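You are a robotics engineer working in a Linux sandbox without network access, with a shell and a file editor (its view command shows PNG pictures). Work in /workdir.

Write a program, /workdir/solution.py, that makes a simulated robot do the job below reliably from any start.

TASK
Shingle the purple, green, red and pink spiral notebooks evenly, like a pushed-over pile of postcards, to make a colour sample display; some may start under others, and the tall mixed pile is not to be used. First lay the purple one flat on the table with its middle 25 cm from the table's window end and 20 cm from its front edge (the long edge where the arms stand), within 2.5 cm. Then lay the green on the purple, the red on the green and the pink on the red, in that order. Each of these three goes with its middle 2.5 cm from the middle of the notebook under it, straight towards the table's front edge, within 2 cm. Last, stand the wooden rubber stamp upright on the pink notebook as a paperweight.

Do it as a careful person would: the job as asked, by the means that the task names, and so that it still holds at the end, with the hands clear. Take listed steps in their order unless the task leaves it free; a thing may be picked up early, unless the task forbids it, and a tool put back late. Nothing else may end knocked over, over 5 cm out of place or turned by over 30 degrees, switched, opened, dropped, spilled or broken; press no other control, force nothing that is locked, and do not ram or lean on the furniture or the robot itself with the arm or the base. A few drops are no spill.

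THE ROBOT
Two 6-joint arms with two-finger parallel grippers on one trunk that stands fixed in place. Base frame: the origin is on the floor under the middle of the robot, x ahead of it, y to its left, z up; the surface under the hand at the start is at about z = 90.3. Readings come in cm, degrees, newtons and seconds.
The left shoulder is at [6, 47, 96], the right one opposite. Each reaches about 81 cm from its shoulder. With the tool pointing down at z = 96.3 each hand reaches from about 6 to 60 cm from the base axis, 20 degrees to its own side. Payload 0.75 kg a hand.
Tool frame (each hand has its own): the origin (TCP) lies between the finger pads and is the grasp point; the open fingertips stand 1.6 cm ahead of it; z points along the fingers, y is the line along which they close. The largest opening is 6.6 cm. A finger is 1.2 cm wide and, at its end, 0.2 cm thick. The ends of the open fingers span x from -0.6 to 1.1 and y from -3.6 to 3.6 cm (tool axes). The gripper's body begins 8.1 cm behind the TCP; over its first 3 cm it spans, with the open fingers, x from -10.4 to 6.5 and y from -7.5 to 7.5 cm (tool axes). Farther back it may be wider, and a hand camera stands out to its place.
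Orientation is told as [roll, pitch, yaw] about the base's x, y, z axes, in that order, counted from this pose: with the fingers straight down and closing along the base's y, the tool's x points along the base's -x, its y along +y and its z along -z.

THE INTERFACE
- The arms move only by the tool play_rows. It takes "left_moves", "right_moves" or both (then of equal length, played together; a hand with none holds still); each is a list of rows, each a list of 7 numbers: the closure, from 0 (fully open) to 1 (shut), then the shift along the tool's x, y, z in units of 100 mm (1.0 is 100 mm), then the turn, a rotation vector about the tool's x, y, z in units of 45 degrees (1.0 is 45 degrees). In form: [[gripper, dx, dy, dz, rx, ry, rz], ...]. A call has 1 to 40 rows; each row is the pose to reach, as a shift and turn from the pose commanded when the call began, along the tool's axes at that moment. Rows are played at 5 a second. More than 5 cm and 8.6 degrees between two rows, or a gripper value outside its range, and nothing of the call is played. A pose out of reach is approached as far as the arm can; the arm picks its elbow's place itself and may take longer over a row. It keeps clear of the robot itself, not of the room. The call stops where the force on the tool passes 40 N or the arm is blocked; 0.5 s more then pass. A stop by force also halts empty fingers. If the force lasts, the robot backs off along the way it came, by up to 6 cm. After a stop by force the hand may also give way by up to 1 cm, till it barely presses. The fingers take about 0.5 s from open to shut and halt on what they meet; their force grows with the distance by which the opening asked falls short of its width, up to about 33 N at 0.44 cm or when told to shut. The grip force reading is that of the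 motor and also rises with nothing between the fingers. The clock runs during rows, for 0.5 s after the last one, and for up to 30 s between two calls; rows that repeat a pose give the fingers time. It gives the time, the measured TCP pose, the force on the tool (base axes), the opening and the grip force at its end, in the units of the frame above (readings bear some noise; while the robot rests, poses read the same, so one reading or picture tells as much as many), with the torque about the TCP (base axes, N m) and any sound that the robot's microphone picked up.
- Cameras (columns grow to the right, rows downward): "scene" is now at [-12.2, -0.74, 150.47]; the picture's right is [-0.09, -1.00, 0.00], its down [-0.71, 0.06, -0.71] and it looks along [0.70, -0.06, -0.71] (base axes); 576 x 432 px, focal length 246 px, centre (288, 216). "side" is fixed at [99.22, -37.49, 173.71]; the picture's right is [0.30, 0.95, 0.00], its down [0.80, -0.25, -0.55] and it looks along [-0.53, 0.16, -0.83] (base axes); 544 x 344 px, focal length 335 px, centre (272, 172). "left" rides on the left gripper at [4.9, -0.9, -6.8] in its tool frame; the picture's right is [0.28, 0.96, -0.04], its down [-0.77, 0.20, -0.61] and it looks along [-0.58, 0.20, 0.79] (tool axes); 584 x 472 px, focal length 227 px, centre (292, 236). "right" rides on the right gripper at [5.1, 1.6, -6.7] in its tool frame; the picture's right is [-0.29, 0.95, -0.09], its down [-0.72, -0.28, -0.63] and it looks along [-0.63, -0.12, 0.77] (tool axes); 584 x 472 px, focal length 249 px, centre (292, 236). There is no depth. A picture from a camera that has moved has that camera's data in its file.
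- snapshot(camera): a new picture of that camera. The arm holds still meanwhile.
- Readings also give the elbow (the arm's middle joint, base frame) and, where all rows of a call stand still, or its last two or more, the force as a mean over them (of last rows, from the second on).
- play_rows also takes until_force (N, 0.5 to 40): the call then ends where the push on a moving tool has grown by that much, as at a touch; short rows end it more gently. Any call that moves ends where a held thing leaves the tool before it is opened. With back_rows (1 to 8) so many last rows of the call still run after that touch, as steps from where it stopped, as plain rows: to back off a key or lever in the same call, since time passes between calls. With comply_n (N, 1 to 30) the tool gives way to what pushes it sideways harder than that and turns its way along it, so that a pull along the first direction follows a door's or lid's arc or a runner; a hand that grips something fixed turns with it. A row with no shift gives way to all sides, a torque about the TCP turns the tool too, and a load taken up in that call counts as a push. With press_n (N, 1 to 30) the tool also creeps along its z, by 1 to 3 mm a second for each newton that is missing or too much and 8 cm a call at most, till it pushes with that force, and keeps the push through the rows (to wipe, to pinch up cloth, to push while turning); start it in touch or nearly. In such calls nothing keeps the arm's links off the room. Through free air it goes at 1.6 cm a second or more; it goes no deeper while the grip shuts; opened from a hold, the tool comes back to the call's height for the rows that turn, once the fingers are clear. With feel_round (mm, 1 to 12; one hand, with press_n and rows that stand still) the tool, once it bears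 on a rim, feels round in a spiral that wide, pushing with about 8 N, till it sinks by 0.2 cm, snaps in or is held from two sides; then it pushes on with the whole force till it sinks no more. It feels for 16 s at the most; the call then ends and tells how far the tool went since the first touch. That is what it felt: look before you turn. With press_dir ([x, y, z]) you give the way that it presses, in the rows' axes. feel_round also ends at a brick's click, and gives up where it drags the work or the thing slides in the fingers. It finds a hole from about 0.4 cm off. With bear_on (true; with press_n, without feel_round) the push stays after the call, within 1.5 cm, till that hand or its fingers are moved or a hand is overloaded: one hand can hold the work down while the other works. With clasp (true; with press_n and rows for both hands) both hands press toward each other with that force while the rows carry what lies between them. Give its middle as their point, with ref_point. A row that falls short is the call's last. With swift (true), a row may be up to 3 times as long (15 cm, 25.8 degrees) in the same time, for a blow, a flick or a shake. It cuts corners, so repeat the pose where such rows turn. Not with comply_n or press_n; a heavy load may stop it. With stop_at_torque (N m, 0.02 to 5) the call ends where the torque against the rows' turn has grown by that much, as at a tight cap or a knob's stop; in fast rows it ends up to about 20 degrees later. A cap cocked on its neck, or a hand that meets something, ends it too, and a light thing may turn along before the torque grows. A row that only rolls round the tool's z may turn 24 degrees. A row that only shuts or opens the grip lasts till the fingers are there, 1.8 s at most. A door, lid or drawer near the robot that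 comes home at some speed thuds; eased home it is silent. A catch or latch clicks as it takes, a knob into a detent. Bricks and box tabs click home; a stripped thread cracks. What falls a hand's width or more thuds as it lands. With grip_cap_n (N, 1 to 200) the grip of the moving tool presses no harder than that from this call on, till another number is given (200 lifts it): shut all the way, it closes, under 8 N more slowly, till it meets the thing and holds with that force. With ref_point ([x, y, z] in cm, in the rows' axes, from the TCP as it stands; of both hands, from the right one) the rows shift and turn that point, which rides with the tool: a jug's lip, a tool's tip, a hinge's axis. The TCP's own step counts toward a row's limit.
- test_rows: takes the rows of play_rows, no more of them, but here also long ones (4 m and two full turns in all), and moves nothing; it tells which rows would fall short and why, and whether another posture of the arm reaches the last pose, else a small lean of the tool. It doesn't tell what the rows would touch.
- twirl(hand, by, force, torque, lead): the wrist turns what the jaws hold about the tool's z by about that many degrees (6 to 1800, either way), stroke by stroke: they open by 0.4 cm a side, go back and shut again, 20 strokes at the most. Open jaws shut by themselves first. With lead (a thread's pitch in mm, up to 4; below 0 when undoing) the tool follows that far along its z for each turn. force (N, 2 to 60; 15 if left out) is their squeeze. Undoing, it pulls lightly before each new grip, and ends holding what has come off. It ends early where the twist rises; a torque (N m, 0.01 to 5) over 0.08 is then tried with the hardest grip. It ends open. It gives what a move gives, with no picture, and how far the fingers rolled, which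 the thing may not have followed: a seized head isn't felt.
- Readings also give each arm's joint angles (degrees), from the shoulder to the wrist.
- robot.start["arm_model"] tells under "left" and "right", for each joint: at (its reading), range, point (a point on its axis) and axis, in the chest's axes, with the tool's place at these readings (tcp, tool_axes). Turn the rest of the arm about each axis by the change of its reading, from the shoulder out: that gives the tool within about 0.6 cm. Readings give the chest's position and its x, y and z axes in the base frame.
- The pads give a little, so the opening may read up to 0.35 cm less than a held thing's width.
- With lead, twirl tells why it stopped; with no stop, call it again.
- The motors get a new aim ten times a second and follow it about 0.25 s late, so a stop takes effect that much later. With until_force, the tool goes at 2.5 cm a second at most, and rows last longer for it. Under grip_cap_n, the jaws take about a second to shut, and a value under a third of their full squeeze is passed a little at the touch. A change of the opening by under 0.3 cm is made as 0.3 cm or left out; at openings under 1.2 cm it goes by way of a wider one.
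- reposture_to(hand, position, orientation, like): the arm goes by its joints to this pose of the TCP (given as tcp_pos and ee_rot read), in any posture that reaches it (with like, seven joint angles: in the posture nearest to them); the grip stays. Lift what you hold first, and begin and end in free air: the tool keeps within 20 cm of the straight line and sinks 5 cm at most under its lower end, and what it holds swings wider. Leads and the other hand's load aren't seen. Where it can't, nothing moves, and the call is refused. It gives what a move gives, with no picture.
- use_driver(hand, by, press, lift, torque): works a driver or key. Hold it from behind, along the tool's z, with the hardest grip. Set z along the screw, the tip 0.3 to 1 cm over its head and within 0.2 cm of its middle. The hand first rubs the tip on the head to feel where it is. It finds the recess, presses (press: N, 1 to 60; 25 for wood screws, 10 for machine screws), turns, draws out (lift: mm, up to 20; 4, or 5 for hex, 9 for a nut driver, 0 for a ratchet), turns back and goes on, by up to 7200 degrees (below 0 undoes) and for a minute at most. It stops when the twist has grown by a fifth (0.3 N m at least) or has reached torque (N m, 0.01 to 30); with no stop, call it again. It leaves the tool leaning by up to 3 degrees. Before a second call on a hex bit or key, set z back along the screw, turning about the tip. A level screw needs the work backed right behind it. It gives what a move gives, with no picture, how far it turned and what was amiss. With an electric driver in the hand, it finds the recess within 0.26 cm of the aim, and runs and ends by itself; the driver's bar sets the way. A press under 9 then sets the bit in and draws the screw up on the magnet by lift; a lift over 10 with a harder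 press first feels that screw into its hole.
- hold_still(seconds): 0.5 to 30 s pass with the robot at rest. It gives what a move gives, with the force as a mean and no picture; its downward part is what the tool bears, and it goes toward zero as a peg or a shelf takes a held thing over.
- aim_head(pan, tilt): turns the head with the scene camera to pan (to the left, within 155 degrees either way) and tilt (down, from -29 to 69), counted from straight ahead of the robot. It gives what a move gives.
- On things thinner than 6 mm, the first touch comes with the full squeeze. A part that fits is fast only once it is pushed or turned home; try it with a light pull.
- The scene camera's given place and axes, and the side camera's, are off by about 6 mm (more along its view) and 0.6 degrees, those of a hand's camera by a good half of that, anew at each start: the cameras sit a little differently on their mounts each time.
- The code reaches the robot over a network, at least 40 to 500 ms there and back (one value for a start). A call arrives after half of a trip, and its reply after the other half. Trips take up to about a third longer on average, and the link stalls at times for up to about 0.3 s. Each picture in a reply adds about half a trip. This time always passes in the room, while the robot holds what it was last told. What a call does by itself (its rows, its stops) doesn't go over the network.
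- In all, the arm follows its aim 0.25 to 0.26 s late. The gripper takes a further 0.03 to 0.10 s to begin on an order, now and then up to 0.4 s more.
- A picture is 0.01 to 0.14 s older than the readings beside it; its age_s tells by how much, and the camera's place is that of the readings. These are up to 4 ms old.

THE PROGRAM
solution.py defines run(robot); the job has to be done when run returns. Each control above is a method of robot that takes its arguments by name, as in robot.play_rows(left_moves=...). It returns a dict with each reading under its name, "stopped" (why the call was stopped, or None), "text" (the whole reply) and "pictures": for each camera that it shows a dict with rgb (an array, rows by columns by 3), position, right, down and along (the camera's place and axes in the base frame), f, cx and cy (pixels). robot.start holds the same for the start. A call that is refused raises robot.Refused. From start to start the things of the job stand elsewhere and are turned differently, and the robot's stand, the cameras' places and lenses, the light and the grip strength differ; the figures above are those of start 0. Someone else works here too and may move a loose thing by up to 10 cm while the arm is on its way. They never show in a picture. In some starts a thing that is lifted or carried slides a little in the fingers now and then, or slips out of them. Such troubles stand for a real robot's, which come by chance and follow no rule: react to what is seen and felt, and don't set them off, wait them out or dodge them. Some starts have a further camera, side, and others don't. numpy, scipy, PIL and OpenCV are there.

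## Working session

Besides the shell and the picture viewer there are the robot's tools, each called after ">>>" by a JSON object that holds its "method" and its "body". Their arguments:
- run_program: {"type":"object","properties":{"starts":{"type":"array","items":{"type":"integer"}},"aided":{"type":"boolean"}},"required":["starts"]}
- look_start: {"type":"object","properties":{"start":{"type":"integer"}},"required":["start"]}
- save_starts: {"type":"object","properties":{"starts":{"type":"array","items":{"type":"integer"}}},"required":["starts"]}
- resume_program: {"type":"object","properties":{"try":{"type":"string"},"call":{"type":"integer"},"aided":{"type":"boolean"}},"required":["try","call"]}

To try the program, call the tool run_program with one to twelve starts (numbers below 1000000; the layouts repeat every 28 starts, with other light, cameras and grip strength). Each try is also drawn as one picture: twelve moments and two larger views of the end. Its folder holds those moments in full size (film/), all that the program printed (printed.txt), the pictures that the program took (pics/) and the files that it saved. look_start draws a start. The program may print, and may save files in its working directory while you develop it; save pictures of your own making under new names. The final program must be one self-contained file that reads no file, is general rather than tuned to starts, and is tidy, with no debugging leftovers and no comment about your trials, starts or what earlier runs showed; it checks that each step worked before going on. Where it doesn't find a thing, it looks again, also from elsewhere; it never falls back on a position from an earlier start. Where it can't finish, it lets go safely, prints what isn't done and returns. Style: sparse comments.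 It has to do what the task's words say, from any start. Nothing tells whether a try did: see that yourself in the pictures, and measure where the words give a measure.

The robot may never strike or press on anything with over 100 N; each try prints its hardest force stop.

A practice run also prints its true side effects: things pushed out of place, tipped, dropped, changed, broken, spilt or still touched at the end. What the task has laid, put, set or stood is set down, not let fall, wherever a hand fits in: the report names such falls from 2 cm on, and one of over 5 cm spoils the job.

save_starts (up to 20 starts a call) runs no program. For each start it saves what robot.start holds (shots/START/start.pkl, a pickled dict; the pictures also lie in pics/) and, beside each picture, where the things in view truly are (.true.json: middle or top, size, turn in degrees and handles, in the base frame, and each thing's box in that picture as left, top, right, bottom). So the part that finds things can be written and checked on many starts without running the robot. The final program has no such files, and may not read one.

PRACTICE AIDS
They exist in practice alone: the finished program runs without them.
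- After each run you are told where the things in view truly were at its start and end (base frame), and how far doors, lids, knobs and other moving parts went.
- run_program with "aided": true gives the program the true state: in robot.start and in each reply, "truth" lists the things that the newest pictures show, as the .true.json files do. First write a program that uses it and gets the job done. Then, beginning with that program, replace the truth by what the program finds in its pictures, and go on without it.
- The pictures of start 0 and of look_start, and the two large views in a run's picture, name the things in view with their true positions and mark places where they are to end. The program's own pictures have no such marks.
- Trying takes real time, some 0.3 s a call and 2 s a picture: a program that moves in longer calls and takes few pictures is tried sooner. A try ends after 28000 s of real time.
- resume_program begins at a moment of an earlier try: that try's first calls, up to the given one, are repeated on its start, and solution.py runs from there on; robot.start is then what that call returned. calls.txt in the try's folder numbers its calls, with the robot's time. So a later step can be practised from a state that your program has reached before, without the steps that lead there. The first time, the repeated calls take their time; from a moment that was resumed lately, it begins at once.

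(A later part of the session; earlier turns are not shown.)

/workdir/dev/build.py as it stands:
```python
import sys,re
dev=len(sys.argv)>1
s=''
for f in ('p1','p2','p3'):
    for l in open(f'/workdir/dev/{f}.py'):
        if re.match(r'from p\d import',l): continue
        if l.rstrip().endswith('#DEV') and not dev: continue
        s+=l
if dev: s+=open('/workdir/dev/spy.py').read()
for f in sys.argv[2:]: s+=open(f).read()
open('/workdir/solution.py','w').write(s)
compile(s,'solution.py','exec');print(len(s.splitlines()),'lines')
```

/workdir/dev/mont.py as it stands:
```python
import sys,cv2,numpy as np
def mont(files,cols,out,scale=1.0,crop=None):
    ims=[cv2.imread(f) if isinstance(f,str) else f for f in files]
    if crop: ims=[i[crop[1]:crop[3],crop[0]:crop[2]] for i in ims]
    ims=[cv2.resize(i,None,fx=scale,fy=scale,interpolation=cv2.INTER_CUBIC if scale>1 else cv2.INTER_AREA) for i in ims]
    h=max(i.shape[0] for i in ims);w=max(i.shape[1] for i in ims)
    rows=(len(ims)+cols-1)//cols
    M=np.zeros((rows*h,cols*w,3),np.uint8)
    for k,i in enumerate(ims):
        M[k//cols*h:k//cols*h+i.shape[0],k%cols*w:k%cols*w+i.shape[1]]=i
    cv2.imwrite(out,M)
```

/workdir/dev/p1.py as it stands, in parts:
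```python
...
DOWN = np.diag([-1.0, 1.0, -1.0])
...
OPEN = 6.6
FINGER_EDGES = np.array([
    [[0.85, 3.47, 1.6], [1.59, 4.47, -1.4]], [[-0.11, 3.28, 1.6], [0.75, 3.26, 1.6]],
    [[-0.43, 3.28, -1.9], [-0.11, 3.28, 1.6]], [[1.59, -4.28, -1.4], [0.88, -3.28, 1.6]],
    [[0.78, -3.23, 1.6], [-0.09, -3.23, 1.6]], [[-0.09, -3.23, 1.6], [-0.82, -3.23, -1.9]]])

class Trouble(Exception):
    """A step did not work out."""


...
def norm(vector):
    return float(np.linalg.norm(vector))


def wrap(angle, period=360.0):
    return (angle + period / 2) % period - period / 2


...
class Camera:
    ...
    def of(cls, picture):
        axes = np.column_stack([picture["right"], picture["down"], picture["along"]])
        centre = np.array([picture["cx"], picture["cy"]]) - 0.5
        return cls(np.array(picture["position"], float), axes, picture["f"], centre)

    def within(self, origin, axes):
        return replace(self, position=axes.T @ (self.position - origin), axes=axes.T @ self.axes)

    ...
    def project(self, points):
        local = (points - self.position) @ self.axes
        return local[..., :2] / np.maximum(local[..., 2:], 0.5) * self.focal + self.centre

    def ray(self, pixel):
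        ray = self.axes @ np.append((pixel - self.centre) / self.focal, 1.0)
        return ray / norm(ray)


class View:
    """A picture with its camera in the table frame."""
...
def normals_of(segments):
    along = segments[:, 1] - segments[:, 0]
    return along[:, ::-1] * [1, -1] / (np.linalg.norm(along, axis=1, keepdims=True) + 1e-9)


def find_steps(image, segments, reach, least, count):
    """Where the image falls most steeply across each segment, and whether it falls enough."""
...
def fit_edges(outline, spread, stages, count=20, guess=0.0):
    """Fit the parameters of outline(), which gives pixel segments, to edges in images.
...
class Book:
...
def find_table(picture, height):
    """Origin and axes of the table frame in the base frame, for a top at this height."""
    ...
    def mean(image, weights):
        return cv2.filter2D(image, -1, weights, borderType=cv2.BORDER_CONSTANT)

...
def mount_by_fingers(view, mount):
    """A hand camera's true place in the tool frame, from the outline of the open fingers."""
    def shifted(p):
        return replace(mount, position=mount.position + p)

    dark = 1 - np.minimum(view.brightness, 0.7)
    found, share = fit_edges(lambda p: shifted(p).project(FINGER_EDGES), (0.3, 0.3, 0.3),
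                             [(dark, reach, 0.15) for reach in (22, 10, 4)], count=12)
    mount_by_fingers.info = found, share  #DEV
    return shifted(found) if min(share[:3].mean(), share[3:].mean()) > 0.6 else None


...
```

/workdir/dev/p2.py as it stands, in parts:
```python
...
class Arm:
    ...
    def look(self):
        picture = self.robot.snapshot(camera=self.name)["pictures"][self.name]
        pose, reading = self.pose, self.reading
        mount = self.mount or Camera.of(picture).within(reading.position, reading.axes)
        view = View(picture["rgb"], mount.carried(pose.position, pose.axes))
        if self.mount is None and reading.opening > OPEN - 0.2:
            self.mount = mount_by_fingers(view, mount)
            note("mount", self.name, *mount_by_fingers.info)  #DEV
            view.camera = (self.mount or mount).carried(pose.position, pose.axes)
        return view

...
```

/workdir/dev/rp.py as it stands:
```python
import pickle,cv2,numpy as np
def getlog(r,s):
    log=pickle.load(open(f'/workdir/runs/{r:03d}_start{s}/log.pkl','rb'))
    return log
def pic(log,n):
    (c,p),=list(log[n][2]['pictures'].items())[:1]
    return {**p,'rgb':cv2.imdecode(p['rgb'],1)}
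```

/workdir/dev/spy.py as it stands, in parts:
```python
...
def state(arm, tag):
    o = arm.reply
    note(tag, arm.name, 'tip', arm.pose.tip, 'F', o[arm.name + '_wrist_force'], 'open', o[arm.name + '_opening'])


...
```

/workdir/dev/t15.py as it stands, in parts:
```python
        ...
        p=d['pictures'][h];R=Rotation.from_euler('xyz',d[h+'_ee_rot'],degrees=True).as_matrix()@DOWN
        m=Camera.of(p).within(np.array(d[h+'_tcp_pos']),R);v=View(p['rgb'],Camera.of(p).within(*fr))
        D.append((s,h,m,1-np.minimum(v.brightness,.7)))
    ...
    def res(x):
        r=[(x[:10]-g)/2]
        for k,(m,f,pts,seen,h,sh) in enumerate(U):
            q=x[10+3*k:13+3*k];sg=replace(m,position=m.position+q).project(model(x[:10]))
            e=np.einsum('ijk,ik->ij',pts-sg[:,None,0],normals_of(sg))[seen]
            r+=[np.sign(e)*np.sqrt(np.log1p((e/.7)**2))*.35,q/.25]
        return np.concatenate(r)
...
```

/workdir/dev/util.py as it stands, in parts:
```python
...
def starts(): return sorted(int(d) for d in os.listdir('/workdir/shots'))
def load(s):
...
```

View /tmp/a.png

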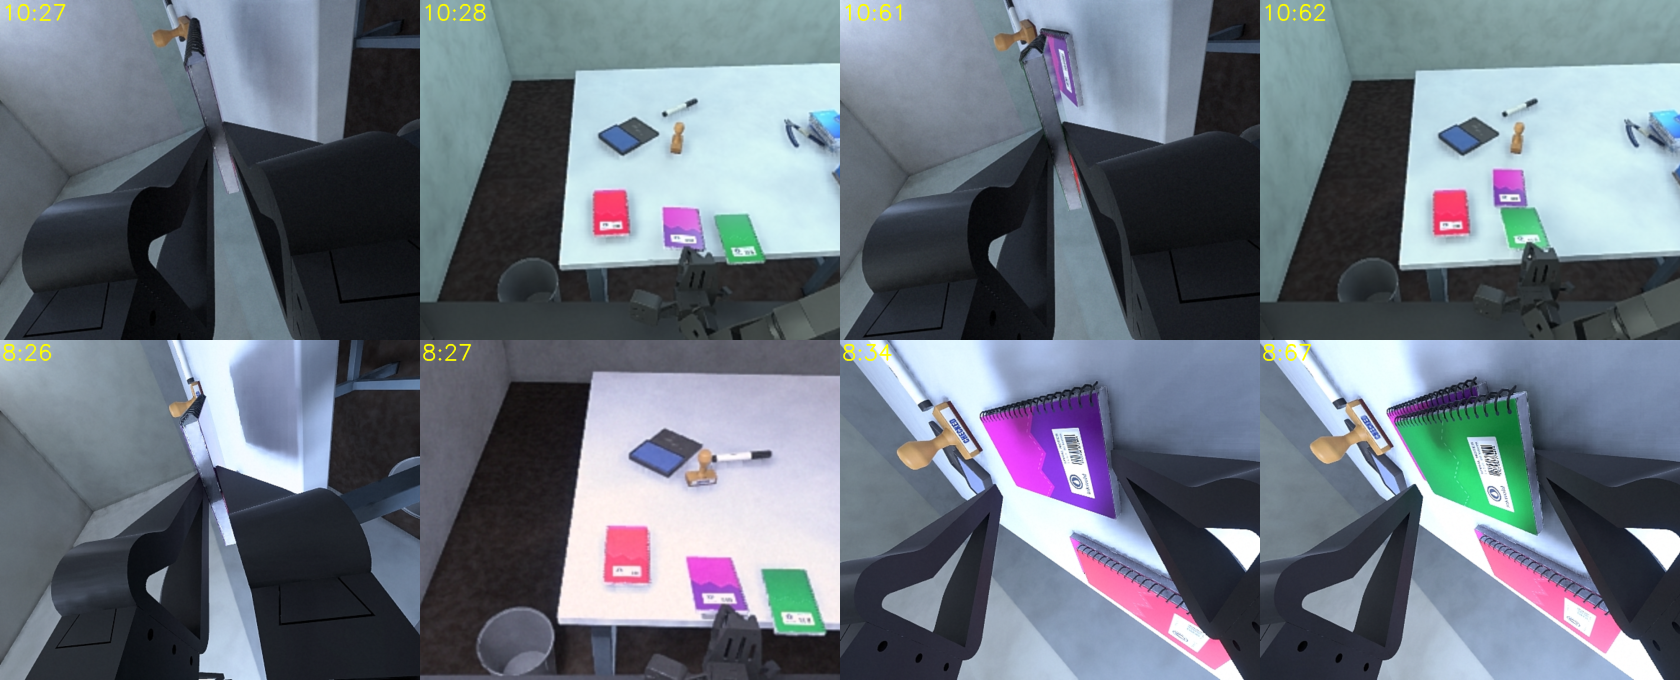

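```bash
cd /workdir/dev; cat > t16.py <<'E'
from p2 import *
from util import *
np.set_printoptions(precision=2,suppress=True,linewidth=220)
free=np.ones((6,2,3),bool);free[:,:,2]=False;free[[1,4],:,0]=False;free[[1,4],:,2]=True
def model(g):
    a=FINGER_EDGES.copy();a[free]=g;return a
g=FINGER_EDGES[free];n=len(g)
D=[]
for s in starts():
    d,tr=load(s);fr=(tr['corner'],np.column_stack([tr['u'],tr['v'],Z]))
    for h in ('left','right'):
        p=d['pictures'][h];R=Rotation.from_euler('xyz',d[h+'_ee_rot'],degrees=True).as_matrix()@DOWN
        m=Camera.of(p).within(np.array(d[h+'_tcp_pos']),R);v=View(p['rgb'],Camera.of(p).within(*fr))
        D.append((s,h,m,1-np.minimum(v.brightness,.7),d[h+'_opening']))
print(set(x[4] for x in D))
for it in range(5):
    U=[]
    for s,h,m,dark,_ in D:
        out=lambda p:replace(m,position=m.position+p).project(model(g))
        f,sh=fit_edges(out,(.3,.3,.3),[(dark,r,.06) for r in (26,12,6)],count=12)
        pts,seen=find_steps(dark,out(f),9 if it<2 else 4,.05,12)
        if seen.mean()>.7 and sh.mean()>(.3 if it<2 else .6): U.append((m,f,pts,seen,h,sh))
    def res(x):
        r=[(x[:n]-g)/2]
        for k,(m,f,pts,seen,h,sh) in enumerate(U):
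            q=x[n+3*k:n+3+3*k];sg=replace(m,position=m.position+q).project(model(x[:n]))
            e=np.einsum('ijk,ik->ij',pts-sg[:,None,0],normals_of(sg))[seen]
            r+=[np.sign(e)*np.sqrt(np.log1p((e/1.)**2))*.5,q/.25]
        return np.concatenate(r)
    x=least_squares(res,np.r_[g,np.concatenate([u[1] for u in U])],max_nfev=10).x;g=x[:n];Q=x[n:].reshape(-1,3);H=np.array([u[4] for u in U])
    print(len(U),(H=='left').sum(),'L',Q[H=='left'].mean(0),'R',Q[H=='right'].mean(0),Q.std(0),np.mean([u[5] for u in U if u[4]=='left'],0),np.mean([u[5] for u in U if u[4]!='left'],0))
print(model(g).round(2).tolist())
E
python3 t16.py
```

```text
{6.61, 6.6, 6.59}
74 34 L [0.01 0.14 0.03] R [-0.01 -0.12 -0.02] [0.26 0.24 0.32] [0.33 0.85 0.13 0.94 0.97 0.38] [0.95 0.99 0.89 0.98 0.99 0.98]
71 31 L [0.02 0.15 0.01] R [-0.01 -0.12 -0.01] [0.25 0.25 0.31] [0.34 0.6  0.28 0.88 0.83 0.9 ] [0.88 0.43 0.87 0.89 0.67 0.91]
54 14 L [-0.01  0.18  0.03] R [ 0.   -0.06 -0.01] [0.23 0.22 0.25] [0.56 0.52 0.51 0.92 0.6  0.91] [0.91 0.9  0.89 0.87 0.47 0.84]
53 13 L [0.02 0.18 0.03] R [-0.01 -0.06 -0.01] [0.25 0.22 0.25] [0.51 0.66 0.55 0.88 0.7  0.92] [0.92 0.93 0.84 0.88 0.54 0.91]
49 9 L [0.01 0.25 0.03] R [-0.   -0.06 -0.01] [0.24 0.22 0.25] [0.51 0.77 0.55 0.83 0.54 0.91] [0.88 0.95 0.8  0.82 0.35 0.87]
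[[[1.09, 2.76, 1.6], [1.74, 4.01, -1.4]], [[-0.11, 3.13, -1.37], [0.75, 2.91, 0.98]], [[-0.31, 3.18, -1.9], [0.96, 2.86, 1.6]], [[1.73, -3.81, -1.4], [1.12, -2.43, 1.6]], [[0.78, -2.98, 2.39], [-0.09, -2.86, -0.94]], [[0.71, -2.77, 1.6], [-0.56, -3.11, -1.9]]]
```

```bash
cd /workdir/dev; cat > t17.py <<'E'
from p2 import *
from util import *
np.set_printoptions(precision=2,suppress=True,linewidth=220)
L=[[] for _ in range(6)];ims=[]
for s in starts():
    d,tr=load(s);fr=(tr['corner'],np.column_stack([tr['u'],tr['v'],Z]))
    for h in ('left','right'):
        p=d['pictures'][h];R=Rotation.from_euler('xyz',d[h+'_ee_rot'],degrees=True).as_matrix()@DOWN
        m=Camera.of(p).within(np.array(d[h+'_tcp_pos']),R);v=View(p['rgb'],Camera.of(p).within(*fr));dark=1-np.minimum(v.brightness,.7)
        out=lambda p:replace(m,position=m.position+p).project(FINGER_EDGES)
        f,sh=fit_edges(out,(.3,.3,.3),[(dark,r,.06) for r in (26,12,6)],count=12)
        pts,seen=find_steps(dark,out(f),9,.05,16)
        for k in range(6):
            if seen[k].sum()<14: continue
            P=pts[k][seen[k]];sv=np.linalg.svd(P-P.mean(0))[1]
            if sv[1]/4>.35: continue
            rays=np.array([m.ray(q) for q in P]);n=np.linalg.svd(rays)[2][2];n*=np.sign(n@np.cross(rays[0],rays[-1]))
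            L[k].append((h,n,m.position))
for k in range(6):
    H=np.array([l[0] for l in L[k]])=='left';N=np.array([l[1] for l in L[k]]);C=np.array([l[2] for l in L[k]])
    d=np.linalg.svd(N)[2][2];ax=0 if k in(1,4) else 2;d/=d[ax];b=(N*C).sum(1)
    o=[i for i in range(3) if i!=ax];at=.3 if ax==0 else 1.6
    A=np.array([N[H].mean(0),N[~H].mean(0)]);q=np.linalg.solve(A[:,o],[b[H].mean(),b[~H].mean()]-A[:,ax]*at);P=np.zeros(3);P[o]=q;P[ax]=at
    a=np.degrees(N@d/norm(d));print(k,H.sum(),(~H).sum(),'dir',d,'pt',P,'ang sd',a[H].std().round(2),a[~H].std().round(2),'pos sd',(N@P-b).std().round(2),'planes',np.degrees(np.arccos(A[0]@A[1]/norm(A[0])/norm(A[1]))).round(1))
    for nm,M in (('L',H),('R',~H)): print('    ',nm,'model end gaps',[(N[M]@e-b[M]).mean().round(2).item() for e in FINGER_EDGES[k]],end='')
    print()
E
python3 t17.py
```

```text
0 6 40 dir [-0.21 -0.43  1.  ] pt [1.21 2.55 1.6 ] ang sd 0.37 0.24 pos sd 0.19 planes 7.5
     L model end gaps [0.11, 0.08]     R model end gaps [-0.01, -0.01]
1 32 40 dir [ 1.   -0.   -0.03] pt [0.3  3.29 1.67] ang sd 3.14 0.86 pos sd 0.26 planes 14.4
     L model end gaps [0.03, 0.01]     R model end gaps [0.01, -0.01]
2 3 40 dir [ 0.35 -0.09  1.  ] pt [-0.05  3.25  1.6 ] ang sd 0.18 0.22 pos sd 0.2 planes 15.1
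     L model end gaps [0.2, -0.01]     R model end gaps [-0.0, 0.01]
3 37 38 dir [-0.21  0.41  1.  ] pt [ 0.91 -3.12  1.6 ] ang sd 0.23 0.28 pos sd 0.22 planes 6.7
     L model end gaps [-0.0, -0.03]     R model end gaps [-0.01, -0.01]
4 37 40 dir [ 1.   -0.02  0.04] pt [ 0.3  -3.33  1.79] ang sd 0.54 0.55 pos sd 0.23 planes 15.1
     L model end gaps [-0.06, -0.05]     R model end gaps [0.0, 0.0]
5 37 34 dir [0.36 0.1  1.  ] pt [-0.23 -3.31  1.6 ] ang sd 0.33 0.27 pos sd 0.24 planes 15.2
     L model end gaps [-0.03, -0.19]     R model end gaps [0.01, 0.0]
```

```bash
cd /workdir/dev; python3 - <<'E'
s=open('p1.py').read()
a=s.index('FINGER_EDGES = np'); b=s.index('class Trouble')
s=s[:a]+'''FINGER = np.array([[[0.83, 3.42, 1.6], [1.46, 4.68, -1.4]], [[-0.12, 3.27, 1.6], [0.76, 3.27, 1.6]],
                   [[-1.15, 3.55, -1.3], [-0.12, 3.27, 1.6]]])
FINGER_EDGES = np.concatenate([FINGER, FINGER[:, ::-1] * [1, -1, 1]])


'''+s[b:]
s=s.replace("[(dark, reach, 0.15) for reach in (22, 10, 4)]","[(dark, reach, 0.08) for reach in (28, 12, 4)]")
open('p1.py','w').write(s)
E
cat > t18.py <<'E'
from p2 import *
from util import *
np.set_printoptions(precision=2,suppress=True,linewidth=220)
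Q={'left':[],'right':[]}
for s in starts():
    d,tr=load(s);fr=(tr['corner'],np.column_stack([tr['u'],tr['v'],Z]))
    for h in Q:
        p=d['pictures'][h];R=Rotation.from_euler('xyz',d[h+'_ee_rot'],degrees=True).as_matrix()@DOWN
        m=Camera.of(p).within(np.array(d[h+'_tcp_pos']),R);v=View(p['rgb'],Camera.of(p).within(*fr))
        if mount_by_fingers(v,m): Q[h].append(np.r_[mount_by_fingers.info])
for h,q in Q.items(): print(h,len(q),np.mean(q,0),np.std(q,0)[:3])
E
python3 t18.py
cat > t19.py <<'E'
from p2 import *
from rp import *
import glob,re
np.set_printoptions(precision=1,suppress=True,linewidth=220)
# in-hand motion of held things between calls
for d in sorted(glob.glob('../runs/0*_start*'))[3:]:
    r,s=map(int,re.findall(r'\d+',d));log=getlog(r,s);prev={};ev=[]
    for n,(name,k,o) in enumerate(log):
        if 'left_tcp_pos' not in o or not o.get('truth'): continue
        for h in ('left','right'):
            if not .3<o[h+'_opening']<3: prev.pop(h,None);continue
            p=np.array(o[h+'_tcp_pos']);R=Rotation.from_euler('xyz',o[h+'_ee_rot'],degrees=True).as_matrix()@DOWN
            T=[t for t in o['truth'] if t['name']==('spiral notebook' if o[h+'_opening']<1.2 else 'rubber stamp')]
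            if not T: continue
            t=min(T,key=lambda t:norm(np.array(t['centre'])-p-(6.5 if o[h+'_opening']<1.2 else 0)*R[:,2]))
            q=R.T@(np.array(t['centre'])-p);y=wrap(t['yaw']+90-np.degrees(np.arctan2(R[1,2],R[0,2])),180)
            if h in prev and (norm(q-prev[h][0])>.6 or abs(wrap(y-prev[h][1],180))>3.5): ev.append(f"{n}:{t['name'][0]} d{q-prev[h][0]} y{y-prev[h][1]:.0f}")
            prev[h]=q,y
    print(r,s,*ev)
E
python3 t19.py
```

```text
left 14 [-0.07 -0.05  0.16  0.64  0.99  0.54  1.    1.    1.  ] [0.2  0.2  0.26]
right 40 [ 0.01 -0.01 -0.07  0.91  0.99  1.    0.96  1.    0.99] [0.25 0.21 0.31]
7 0
8 1 99:s d[ 0.2  0.1 -1.5] y2 138:s d[-0.2  0.7  0.2] y0
8 2
8 3
8 4
9 10 26:s d[0.7 0.  0.5] y-7
9 5
9 6
9 7 96:s d[0.4 0.  0.6] y4
9 8
9 9
```

```bash
cd /workdir/dev; cat > t20.py <<'E'
from p2 import *
from rp import *
import glob,re,sys
np.set_printoptions(precision=2,suppress=True,linewidth=220)
for d in sorted(glob.glob(sys.argv[1])):
    r,s=map(int,re.findall(r'\d+',d));log=getlog(r,s);fr=find_table(pic(log,4),90.);S={};last={}
    for l in open(d+'/notes.txt'):
        m=re.match(r'(\d+) \d+s (track|locate) (\w+) \[(.*?)\] (\S+)',l);a=re.match(r'(\d+) \d+s align (\w+) (\w+)',l)
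        if m: n,c=int(m[1]),m[3];last[c]=np.array(m[4].split(),float);cam='H'
        elif a: n,c=int(a[1]),a[3];cam='h'
        else: continue
        if c not in ('red','pink'): continue
        p=pic(log,n);v=View(p['rgb'],Camera.of(p).within(*fr));t=last[c];hue,ch=v.hue_and_chroma
        x,y=np.mgrid[-5:5.1:.5,-2.5:2.6:.5];px=v.camera.project(np.dstack([x,y,0*x])+t).reshape(-1,2).round().astype(int)
        px=px[(px>=0).all(1)&(px[:,0]<hue.shape[1])&(px[:,1]<hue.shape[0])];H=wrap(hue[px[:,1],px[:,0]]-340)+340;C=ch[px[:,1],px[:,0]];k=C>.2
        if k.sum()>20: S.setdefault(c+cam,[]).append([*np.percentile(H[k],[15,85]),np.median(C[k])])
    print(s,*[f"{k} {np.min(v,0)[0]:.0f}-{np.max(v,0)[1]:.0f} c{np.min(v,0)[2]:.2f} |" for k,v in sorted(S.items())])
E
python3 t20.py '../runs/00[789]_*'
```

```text
0 pinkH 333-335 c1.27 | pinkh 338-340 c1.17 | redH 323-362 c0.54 | redh 358-362 c1.12 |
1 pinkH 335-340 c0.93 | pinkh 333-337 c1.15 | redH 357-365 c0.58 | redh 354-358 c1.08 |
2
3 redH 353-360 c0.64 | redh 353-356 c0.82 |
4 pinkH 321-330 c0.68 | pinkh 321-328 c0.80 | redH 350-358 c0.72 | redh 349-354 c0.80 |
10 pinkH 323-329 c0.82 | pinkh 332-335 c1.13 | redH 348-352 c0.80 | redh 353-356 c1.14 |
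5 pinkH 321-330 c0.69 | pinkh 333-338 c0.72 | redH 354-359 c0.74 | redh 357-362 c0.61 |
6 pinkH 332-337 c0.97 | pinkh 335-338 c0.95 | redH 352-360 c0.61 | redh 355-359 c0.96 |
7 pinkH 330-334 c0.91 | pinkh 324-336 c0.88 | redH 352-356 c0.70 | redh 349-352 c0.92 |
8 pinkH 319-326 c0.61 | pinkh 317-327 c0.69 | redH 348-355 c0.69 | redh 344-351 c0.89 |
9
```

```bash
cd /workdir/dev && wc -l p1.py p2.py p3.py spy.py build.py && cat p1.py
```

```text
  361 p1.py
  144 p2.py
  209 p3.py
   75 spy.py
   12 build.py
  801 total
"""Shingle four spiral notebooks and stand the rubber stamp on top.

The notebooks are wider than the jaws, so each is slid over the table's front edge,
pinched by its faces and let down on the display from the lower finger.

Lengths are in cm and angles in degrees. The table frame has its origin on the top at the
front corner of the window end, x away from the front edge, y to the left and z up.
"""
from dataclasses import dataclass, replace
from functools import cached_property

import cv2
import numpy as np
from scipy import ndimage
from scipy.optimize import least_squares
from scipy.spatial.transform import Rotation

X, Y, Z = np.eye(3)

ORDER = ("purple", "green", "red", "pink")
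FIRST_PLACE = np.array([20.0, -25.0])
SHINGLE_STEP = 2.5

LENGTH, WIDTH, THICK = 12.4, 8.0, 0.8
COVER = (-6.0, 6.0, 3.7)
LABEL = (-4.65, -2.58, 2.33)
HUES = {"purple": (258, 332), "violet": (258, 301), "green": (105, 178),
        "red": (341, 372), "pink": (305, 341), "wood": (15, 46)}
TABLE_THICK = 2.2
WORK_AREA = (-10.0, 56.0, -62.0, 8.0)

KNOB_HEIGHT, KNOB_RADIUS = 6.3, 1.42
NECK_HEIGHT, NECK_RADIUS = 3.9, 0.62

DOWN = np.diag([-1.0, 1.0, -1.0])
FINGERTIP = np.array([0.3, 0.0, 1.6])
WRIST = 20.0
OPEN = 6.6
FINGER = np.array([[[0.83, 3.42, 1.6], [1.46, 4.68, -1.4]], [[-0.12, 3.27, 1.6], [0.76, 3.27, 1.6]],
                   [[-1.15, 3.55, -1.3], [-0.12, 3.27, 1.6]]])
FINGER_EDGES = np.concatenate([FINGER, FINGER[:, ::-1] * [1, -1, 1]])


class Trouble(Exception):
    """A step did not work out."""


def turn(vector):
    return Rotation.from_rotvec(vector, degrees=True).as_matrix()


def turn_of(matrix):
    return Rotation.from_matrix(matrix).as_rotvec(degrees=True)


def norm(vector):
    return float(np.linalg.norm(vector))


def wrap(angle, period=360.0):
    return (angle + period / 2) % period - period / 2


def box_edges(near, far, half):
    corners = np.array([[far, half, 0], [far, -half, 0], [near, -half, 0], [near, half, 0]])
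    return np.stack([corners, np.roll(corners, -1, axis=0)], axis=1)


@dataclass(frozen=True, eq=False)
class Camera:
    position: np.ndarray
    axes: np.ndarray
    focal: float
    centre: np.ndarray

    @classmethod
    def of(cls, picture):
        axes = np.column_stack([picture["right"], picture["down"], picture["along"]])
        centre = np.array([picture["cx"], picture["cy"]]) - 0.5
        return cls(np.array(picture["position"], float), axes, picture["f"], centre)

    def within(self, origin, axes):
        return replace(self, position=axes.T @ (self.position - origin), axes=axes.T @ self.axes)

    def carried(self, origin, axes):
        return replace(self, position=origin + axes @ self.position, axes=axes @ self.axes)

    def project(self, points):
        local = (points - self.position) @ self.axes
        return local[..., :2] / np.maximum(local[..., 2:], 0.5) * self.focal + self.centre

    def ray(self, pixel):
        ray = self.axes @ np.append((pixel - self.centre) / self.focal, 1.0)
        return ray / norm(ray)


class View:
    """A picture with its camera in the table frame."""

    def __init__(self, rgb, camera):
        self.rgb = cv2.GaussianBlur(np.asarray(rgb, np.float32), (0, 0), 0.6)
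        self.camera = camera

    def plan(self, image, area, height, cell):
        """The image as seen from above on a level plane, indexed by x and y."""
        x, y = np.mgrid[area[0]:area[1]:cell, area[2]:area[3]:cell]
        pixels = self.camera.project(np.dstack([x, y, np.full_like(x, height)]))
        return cv2.remap(image, pixels.astype(np.float32), None, cv2.INTER_LINEAR)

    @cached_property
    def white(self):
        table = self.plan(self.rgb, (1, 66, -66, -1), 0.0, 0.5).reshape(-1, 3)
        table = table[table.min(axis=1) > np.maximum(0.55 * table.max(axis=1), 25)]
        if len(table) < 50:
            return np.percentile(self.rgb, 85, axis=(0, 1)).astype(np.float32) + 1
        table = table[table[:, 1] > 0.6 * np.percentile(table[:, 1], 80)]
        unclipped = table[table.max(axis=1) < 250]
        if len(unclipped) > 0.03 * len(table):
            table = unclipped
        return np.median(table, axis=0)

    @cached_property
    def brightness(self):
        return (self.rgb / self.white).max(axis=2)

    @cached_property
    def hue_and_chroma(self):
        balanced = self.rgb / self.white
        # Burnt-out parts of the table have lost the colour cast.
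        chroma = np.minimum(np.ptp(balanced, axis=2), 2 * np.ptp(self.rgb, axis=2) / self.white.mean())
        return cv2.cvtColor(balanced, cv2.COLOR_RGB2HSV)[..., 0], chroma

    def tint(self, colour):
        hue, chroma = self.hue_and_chroma
        low, high = HUES[colour]
        outside = np.abs(wrap(hue - (low + high) / 2)) - (high - low) / 2
        return np.clip(0.5 - outside / 6, 0, 1) * chroma

    def mask(self, colour):
        return np.clip((self.tint(colour) - 0.07) / 0.12, 0, 1)


def normals_of(segments):
    along = segments[:, 1] - segments[:, 0]
    return along[:, ::-1] * [1, -1] / (np.linalg.norm(along, axis=1, keepdims=True) + 1e-9)


def find_steps(image, segments, reach, least, count):
    """Where the image falls most steeply across each segment, and whether it falls enough."""
    along = np.linspace(0.1, 0.9, count)[:, None]
    bases = segments[:, None, 0] * (1 - along) + segments[:, None, 1] * along
    across = np.arange(-1.5 * reach - 2, 1.5 * reach + 2.1, 0.25)
    lines = bases[:, :, None] + across[:, None] * normals_of(segments)[:, None, None]
    values = ndimage.map_coordinates(image, [lines[..., 1], lines[..., 0]], order=1, mode="nearest")
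    blur = 4 * max(0.8, reach / 6)
    fall = -2.5 * blur * ndimage.gaussian_filter1d(values, blur, order=1, mode="nearest")
    fall[..., np.abs(across) > reach] = 0
    best = fall.argmax(axis=2)
    points = np.take_along_axis(lines, best[..., None, None], axis=2)[:, :, 0]
    inside = ((points > 3) & (points < np.array(image.shape[::-1]) - 4)).all(axis=2)
    return points, inside & (fall.max(axis=2) > least) & (np.abs(across[best]) < reach - 0.2)


def fit_edges(outline, spread, stages, count=20, guess=0.0):
    """Fit the parameters of outline(), which gives pixel segments, to edges in images.

    Returns the parameters and the share of each segment that lies on an edge.
    """
    spread = np.array(spread, float)
    found = np.zeros(len(spread)) + guess

    def gaps(parameters):
        segments = outline(parameters)
        return np.einsum("ijk,ik->ij", points - segments[:, None, 0], normals_of(segments))

    for image, reach, least in stages:
        points, seen = find_steps(image, outline(found), reach, least, count)
        scale = max(0.5, reach / 6)
        found = least_squares(lambda p: np.append(gaps(p)[seen] / scale, p / spread), found,
                              loss="cauchy", x_scale=spread, max_nfev=25).x
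    return found, (seen & (np.abs(gaps(found)) < 1.2)).mean(axis=1)


@dataclass(frozen=True, eq=False)
class Book:
    """A notebook: the middle of its cover, and the heading from its label to its other end."""
    colour: str
    top: np.ndarray
    heading: float
    labelled: bool
    slope: float = 0.0

    @property
    def skew(self):
        return wrap(self.heading, 180.0)

    @property
    def axes(self):
        return turn(self.slope * Y) @ turn(self.heading * Z)

    def edges(self):
        boxes = [box_edges(*COVER)] + [box_edges(*LABEL)[:, ::-1]] * self.labelled
        return self.top + np.concatenate(boxes) @ self.axes.T

    def shifted(self, by, heading=0.0):
        return replace(self, top=self.top + by, heading=self.heading + heading)


def find_table(picture, height):
    """Origin and axes of the table frame in the base frame, for a top at this height."""
    camera = Camera.of(picture)
    grey = cv2.GaussianBlur(np.asarray(picture["rgb"], np.float32).mean(axis=2), (0, 0), 0.6)
    area, cell = (5.0, 95.0, -45.0, 65.0), 0.5

    def plan(yaw):
        return View(grey, camera.within(height * Z, turn(yaw * Z))).plan(grey, area, 0.0, cell)

    grey = np.minimum(grey / np.float32(np.percentile(plan(0.0), 85)), 0.7)

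    def corner(yaw):
        top = plan(yaw)
        ahead = ndimage.gaussian_filter1d(top, 1.5, axis=0, order=1)
        aside = -ndimage.gaussian_filter1d(top, 1.5, axis=1, order=1)
        score = np.minimum(ndimage.uniform_filter1d(ahead, 81, axis=1, origin=40, mode="constant"),
                           ndimage.uniform_filter1d(aside, 61, axis=0, origin=-30, mode="constant"))
        i, j = np.unravel_index(score.argmax(), score.shape)
        return score.max(), yaw, turn(yaw * Z) @ [area[0] + i * cell + 1.5, area[2] + j * cell, height]

    _, yaw, origin = max((corner(yaw) for yaw in np.arange(-20.0, 20.1, 1.0)), key=lambda c: c[0])
    # The head looks at the front face, so the outline there is the underside's edge.
    edges = np.array([[[0, -60, -TABLE_THICK], [0, 0, -TABLE_THICK]], [[0, 0, 0], [55, 0, 0]]])

    def frame(p):
        return origin + [p[0], p[1], 0], turn((yaw + p[2]) * Z)

    def outline(p):
        return camera.within(*frame(p)).project(np.stack([edges[0], edges[1] @ turn(p[3] * Z)]))

    found, share = fit_edges(outline, (3, 3, 3, 2), [(grey, 6, 0.1), (grey, 3, 0.1)], count=50)
    if share.min() < 0.35:
        raise Trouble("the table's corner is not in view")
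    return frame(found)


def cover_pattern(heading, cell):
    """Weights over a notebook's plain half, labelled half, label and surroundings."""
    x, y = np.mgrid[-8.5:8.51:cell, -8.5:8.51:cell]
    along, across, _ = np.moveaxis(np.dstack([x, y, 0 * x]) @ turn(heading * Z), 2, 0)

    def inside(box, margin=0.0):
        return (along > box[0] - margin) & (along < box[1] + margin) & (abs(across) < box[2] + margin)

    cover = inside(COVER) & ~inside(LABEL, 0.2)
    parts = cover & (along > 0), cover & (along < -1), inside(LABEL, -0.2), inside(COVER, 1.0) & ~inside(COVER)
    return [(part / part.sum()).astype(np.float32) for part in parts]


def find_book(view, colour, height, area=WORK_AREA):
    """The notebook of this colour if most of its cover shows, else None."""
    cell = 0.25
    own = view.plan(view.mask(colour), area, height, cell)
    violet = view.plan(view.mask("violet"), area, height, cell)
    # The purple cover is half violet and half nearly pink.
    near_half = 0.5 * (own + violet) if colour == "purple" else own - violet
    foreign = own + 4 * violet if colour == "pink" else own

    def mean(image, weights):
        return cv2.filter2D(image, -1, weights, borderType=cv2.BORDER_CONSTANT)

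    best, book = 0.6, None
    find_book.score = 0  #DEV
    for heading in range(0, 360, 6):
        far, near, label, around = cover_pattern(heading, cell)
        blank = 1 - mean(own, label)
        score = (0.4 * mean(own, far) + 0.6 * mean(near_half, near)) * (0.9 + 0.1 * blank) - 0.3 * mean(foreign, around)
        i, j = np.unravel_index(score.argmax(), score.shape)
        find_book.score = max(find_book.score, score[i, j])  #DEV
        if score[i, j] > best:
            top = np.array([area[0] + i * cell, area[2] + j * cell, height])
            best, book = score[i, j], Book(colour, top, float(heading), bool(blank[i, j] > 0.35))
            find_book.blank = blank[i, j]  #DEV
    return book and track_book(view, book)


def track_book(view, book):
    """The notebook's place in the head's view, from a near guess; None if it is not there."""
    def outline(p):
        return view.camera.project(book.shifted([p[0], p[1], 0], p[2]).edges())

    tint, spread = view.tint(book.colour), (2, 2, 10)
    found, _ = fit_edges(lambda p: outline(p)[:4], spread, [(tint, 7, 0.05), (tint, 4, 0.05)])
    found, share = fit_edges(outline, spread, [(tint, 3.5, 0.05), (tint, 2.5, 0.05)], guess=found)
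    track_book.share = share  #DEV
    return book.shifted([found[0], found[1], 0], found[2]) if share.mean() > 0.45 else None


def mount_by_fingers(view, mount):
    """A hand camera's true place in the tool frame, from the outline of the open fingers."""
    def shifted(p):
        return replace(mount, position=mount.position + p)

    dark = 1 - np.minimum(view.brightness, 0.7)
    found, share = fit_edges(lambda p: shifted(p).project(FINGER_EDGES), (0.3, 0.3, 0.3),
                             [(dark, reach, 0.08) for reach in (28, 12, 4)], count=12)
    mount_by_fingers.info = found, share  #DEV
    return shifted(found) if min(share[:3].mean(), share[3:].mean()) > 0.6 else None


def pose_by_book(view, mount, pose, book):
    """The tool's true pose from its camera's view of a known notebook; None if it doesn't fit."""
    edges, spread = book.edges(), (1, 1, 1, 3, 3, 3)
    tint, mask = view.tint(book.colour), view.mask(book.colour)
    solid = np.maximum(mask, ndimage.binary_fill_holes(mask > 0.5))

    def moved(p):
        return pose.position + p[:3], turn(p[3:]) @ pose.axes

    def outline(p):
        return mount.carried(*moved(p)).project(edges)

    found, _ = fit_edges(lambda p: outline(p)[:4], spread, [(solid, reach, 0.3) for reach in (48, 24, 12)])
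    found, share = fit_edges(outline, spread, [(mask, 7, 0.3), (tint, 4, 0.06), (tint, 2.5, 0.06)], guess=found)
    pose_by_book.info = found, share, edges, mount.carried(*moved(found))  #DEV
    # The spiral may hide one edge.
    return moved(found) if np.sort(share)[1:].mean() > 0.65 else None


def handle_edges(foot, eye):
    """The outline of the stamp's neck and knob as seen from this point."""
    knob = foot + KNOB_HEIGHT * Z
    right = np.cross(knob - eye, Z)
    up = np.cross(right, knob - eye)
    right, up = right / norm(right), up / norm(up)
    arc = [knob + KNOB_RADIUS * (np.sin(a) * right + np.cos(a) * up) for a in np.radians(np.linspace(-108, 108, 10))]
    points = np.array([foot + NECK_HEIGHT * Z - NECK_RADIUS * right, *arc, foot + NECK_HEIGHT * Z + NECK_RADIUS * right])
    return np.stack([points[:-1], points[1:]], axis=1)


def find_stamp(view, floor=0.0, area=WORK_AREA, doubt=0.01):
    """The foot of the upright stamp, or None; doubt is how far off the floor's height may be."""
    cell = 0.25
    wood = view.mask("wood")

    def at(height):
        return view.plan(wood, area, floor + height, cell)

    knob = at(KNOB_HEIGHT)
    handle = np.mean([at(height) for height in np.linspace(2.0, KNOB_HEIGHT + 1.0, 8)], axis=0)
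    score = handle - 0.4 * (np.roll(knob, 12, axis=1) + np.roll(knob, -12, axis=1) + at(KNOB_HEIGHT + 2.6))
    score = ndimage.gaussian_filter(score, 1.2)
    i, j = np.unravel_index(score.argmax(), score.shape)
    find_stamp.score = score.max()  #DEV
    if score[i, j] < 0.5:
        return None
    foot = np.array([area[0] + i * cell, area[2] + j * cell, floor])
    edges = handle_edges(foot, view.camera.position)
    size = view.camera.focal / norm(foot + KNOB_HEIGHT * Z - view.camera.position)
    found, share = fit_edges(lambda p: view.camera.project(edges + p), (1.5, 1.5, doubt),
                             [(view.tint("wood"), max(2.5, part * size), 0.04) for part in (0.6, 0.3, 0.1)], count=4)
    find_stamp.info = found, share.mean(), view.camera.project(edges + found)  #DEV
    return foot + found
```

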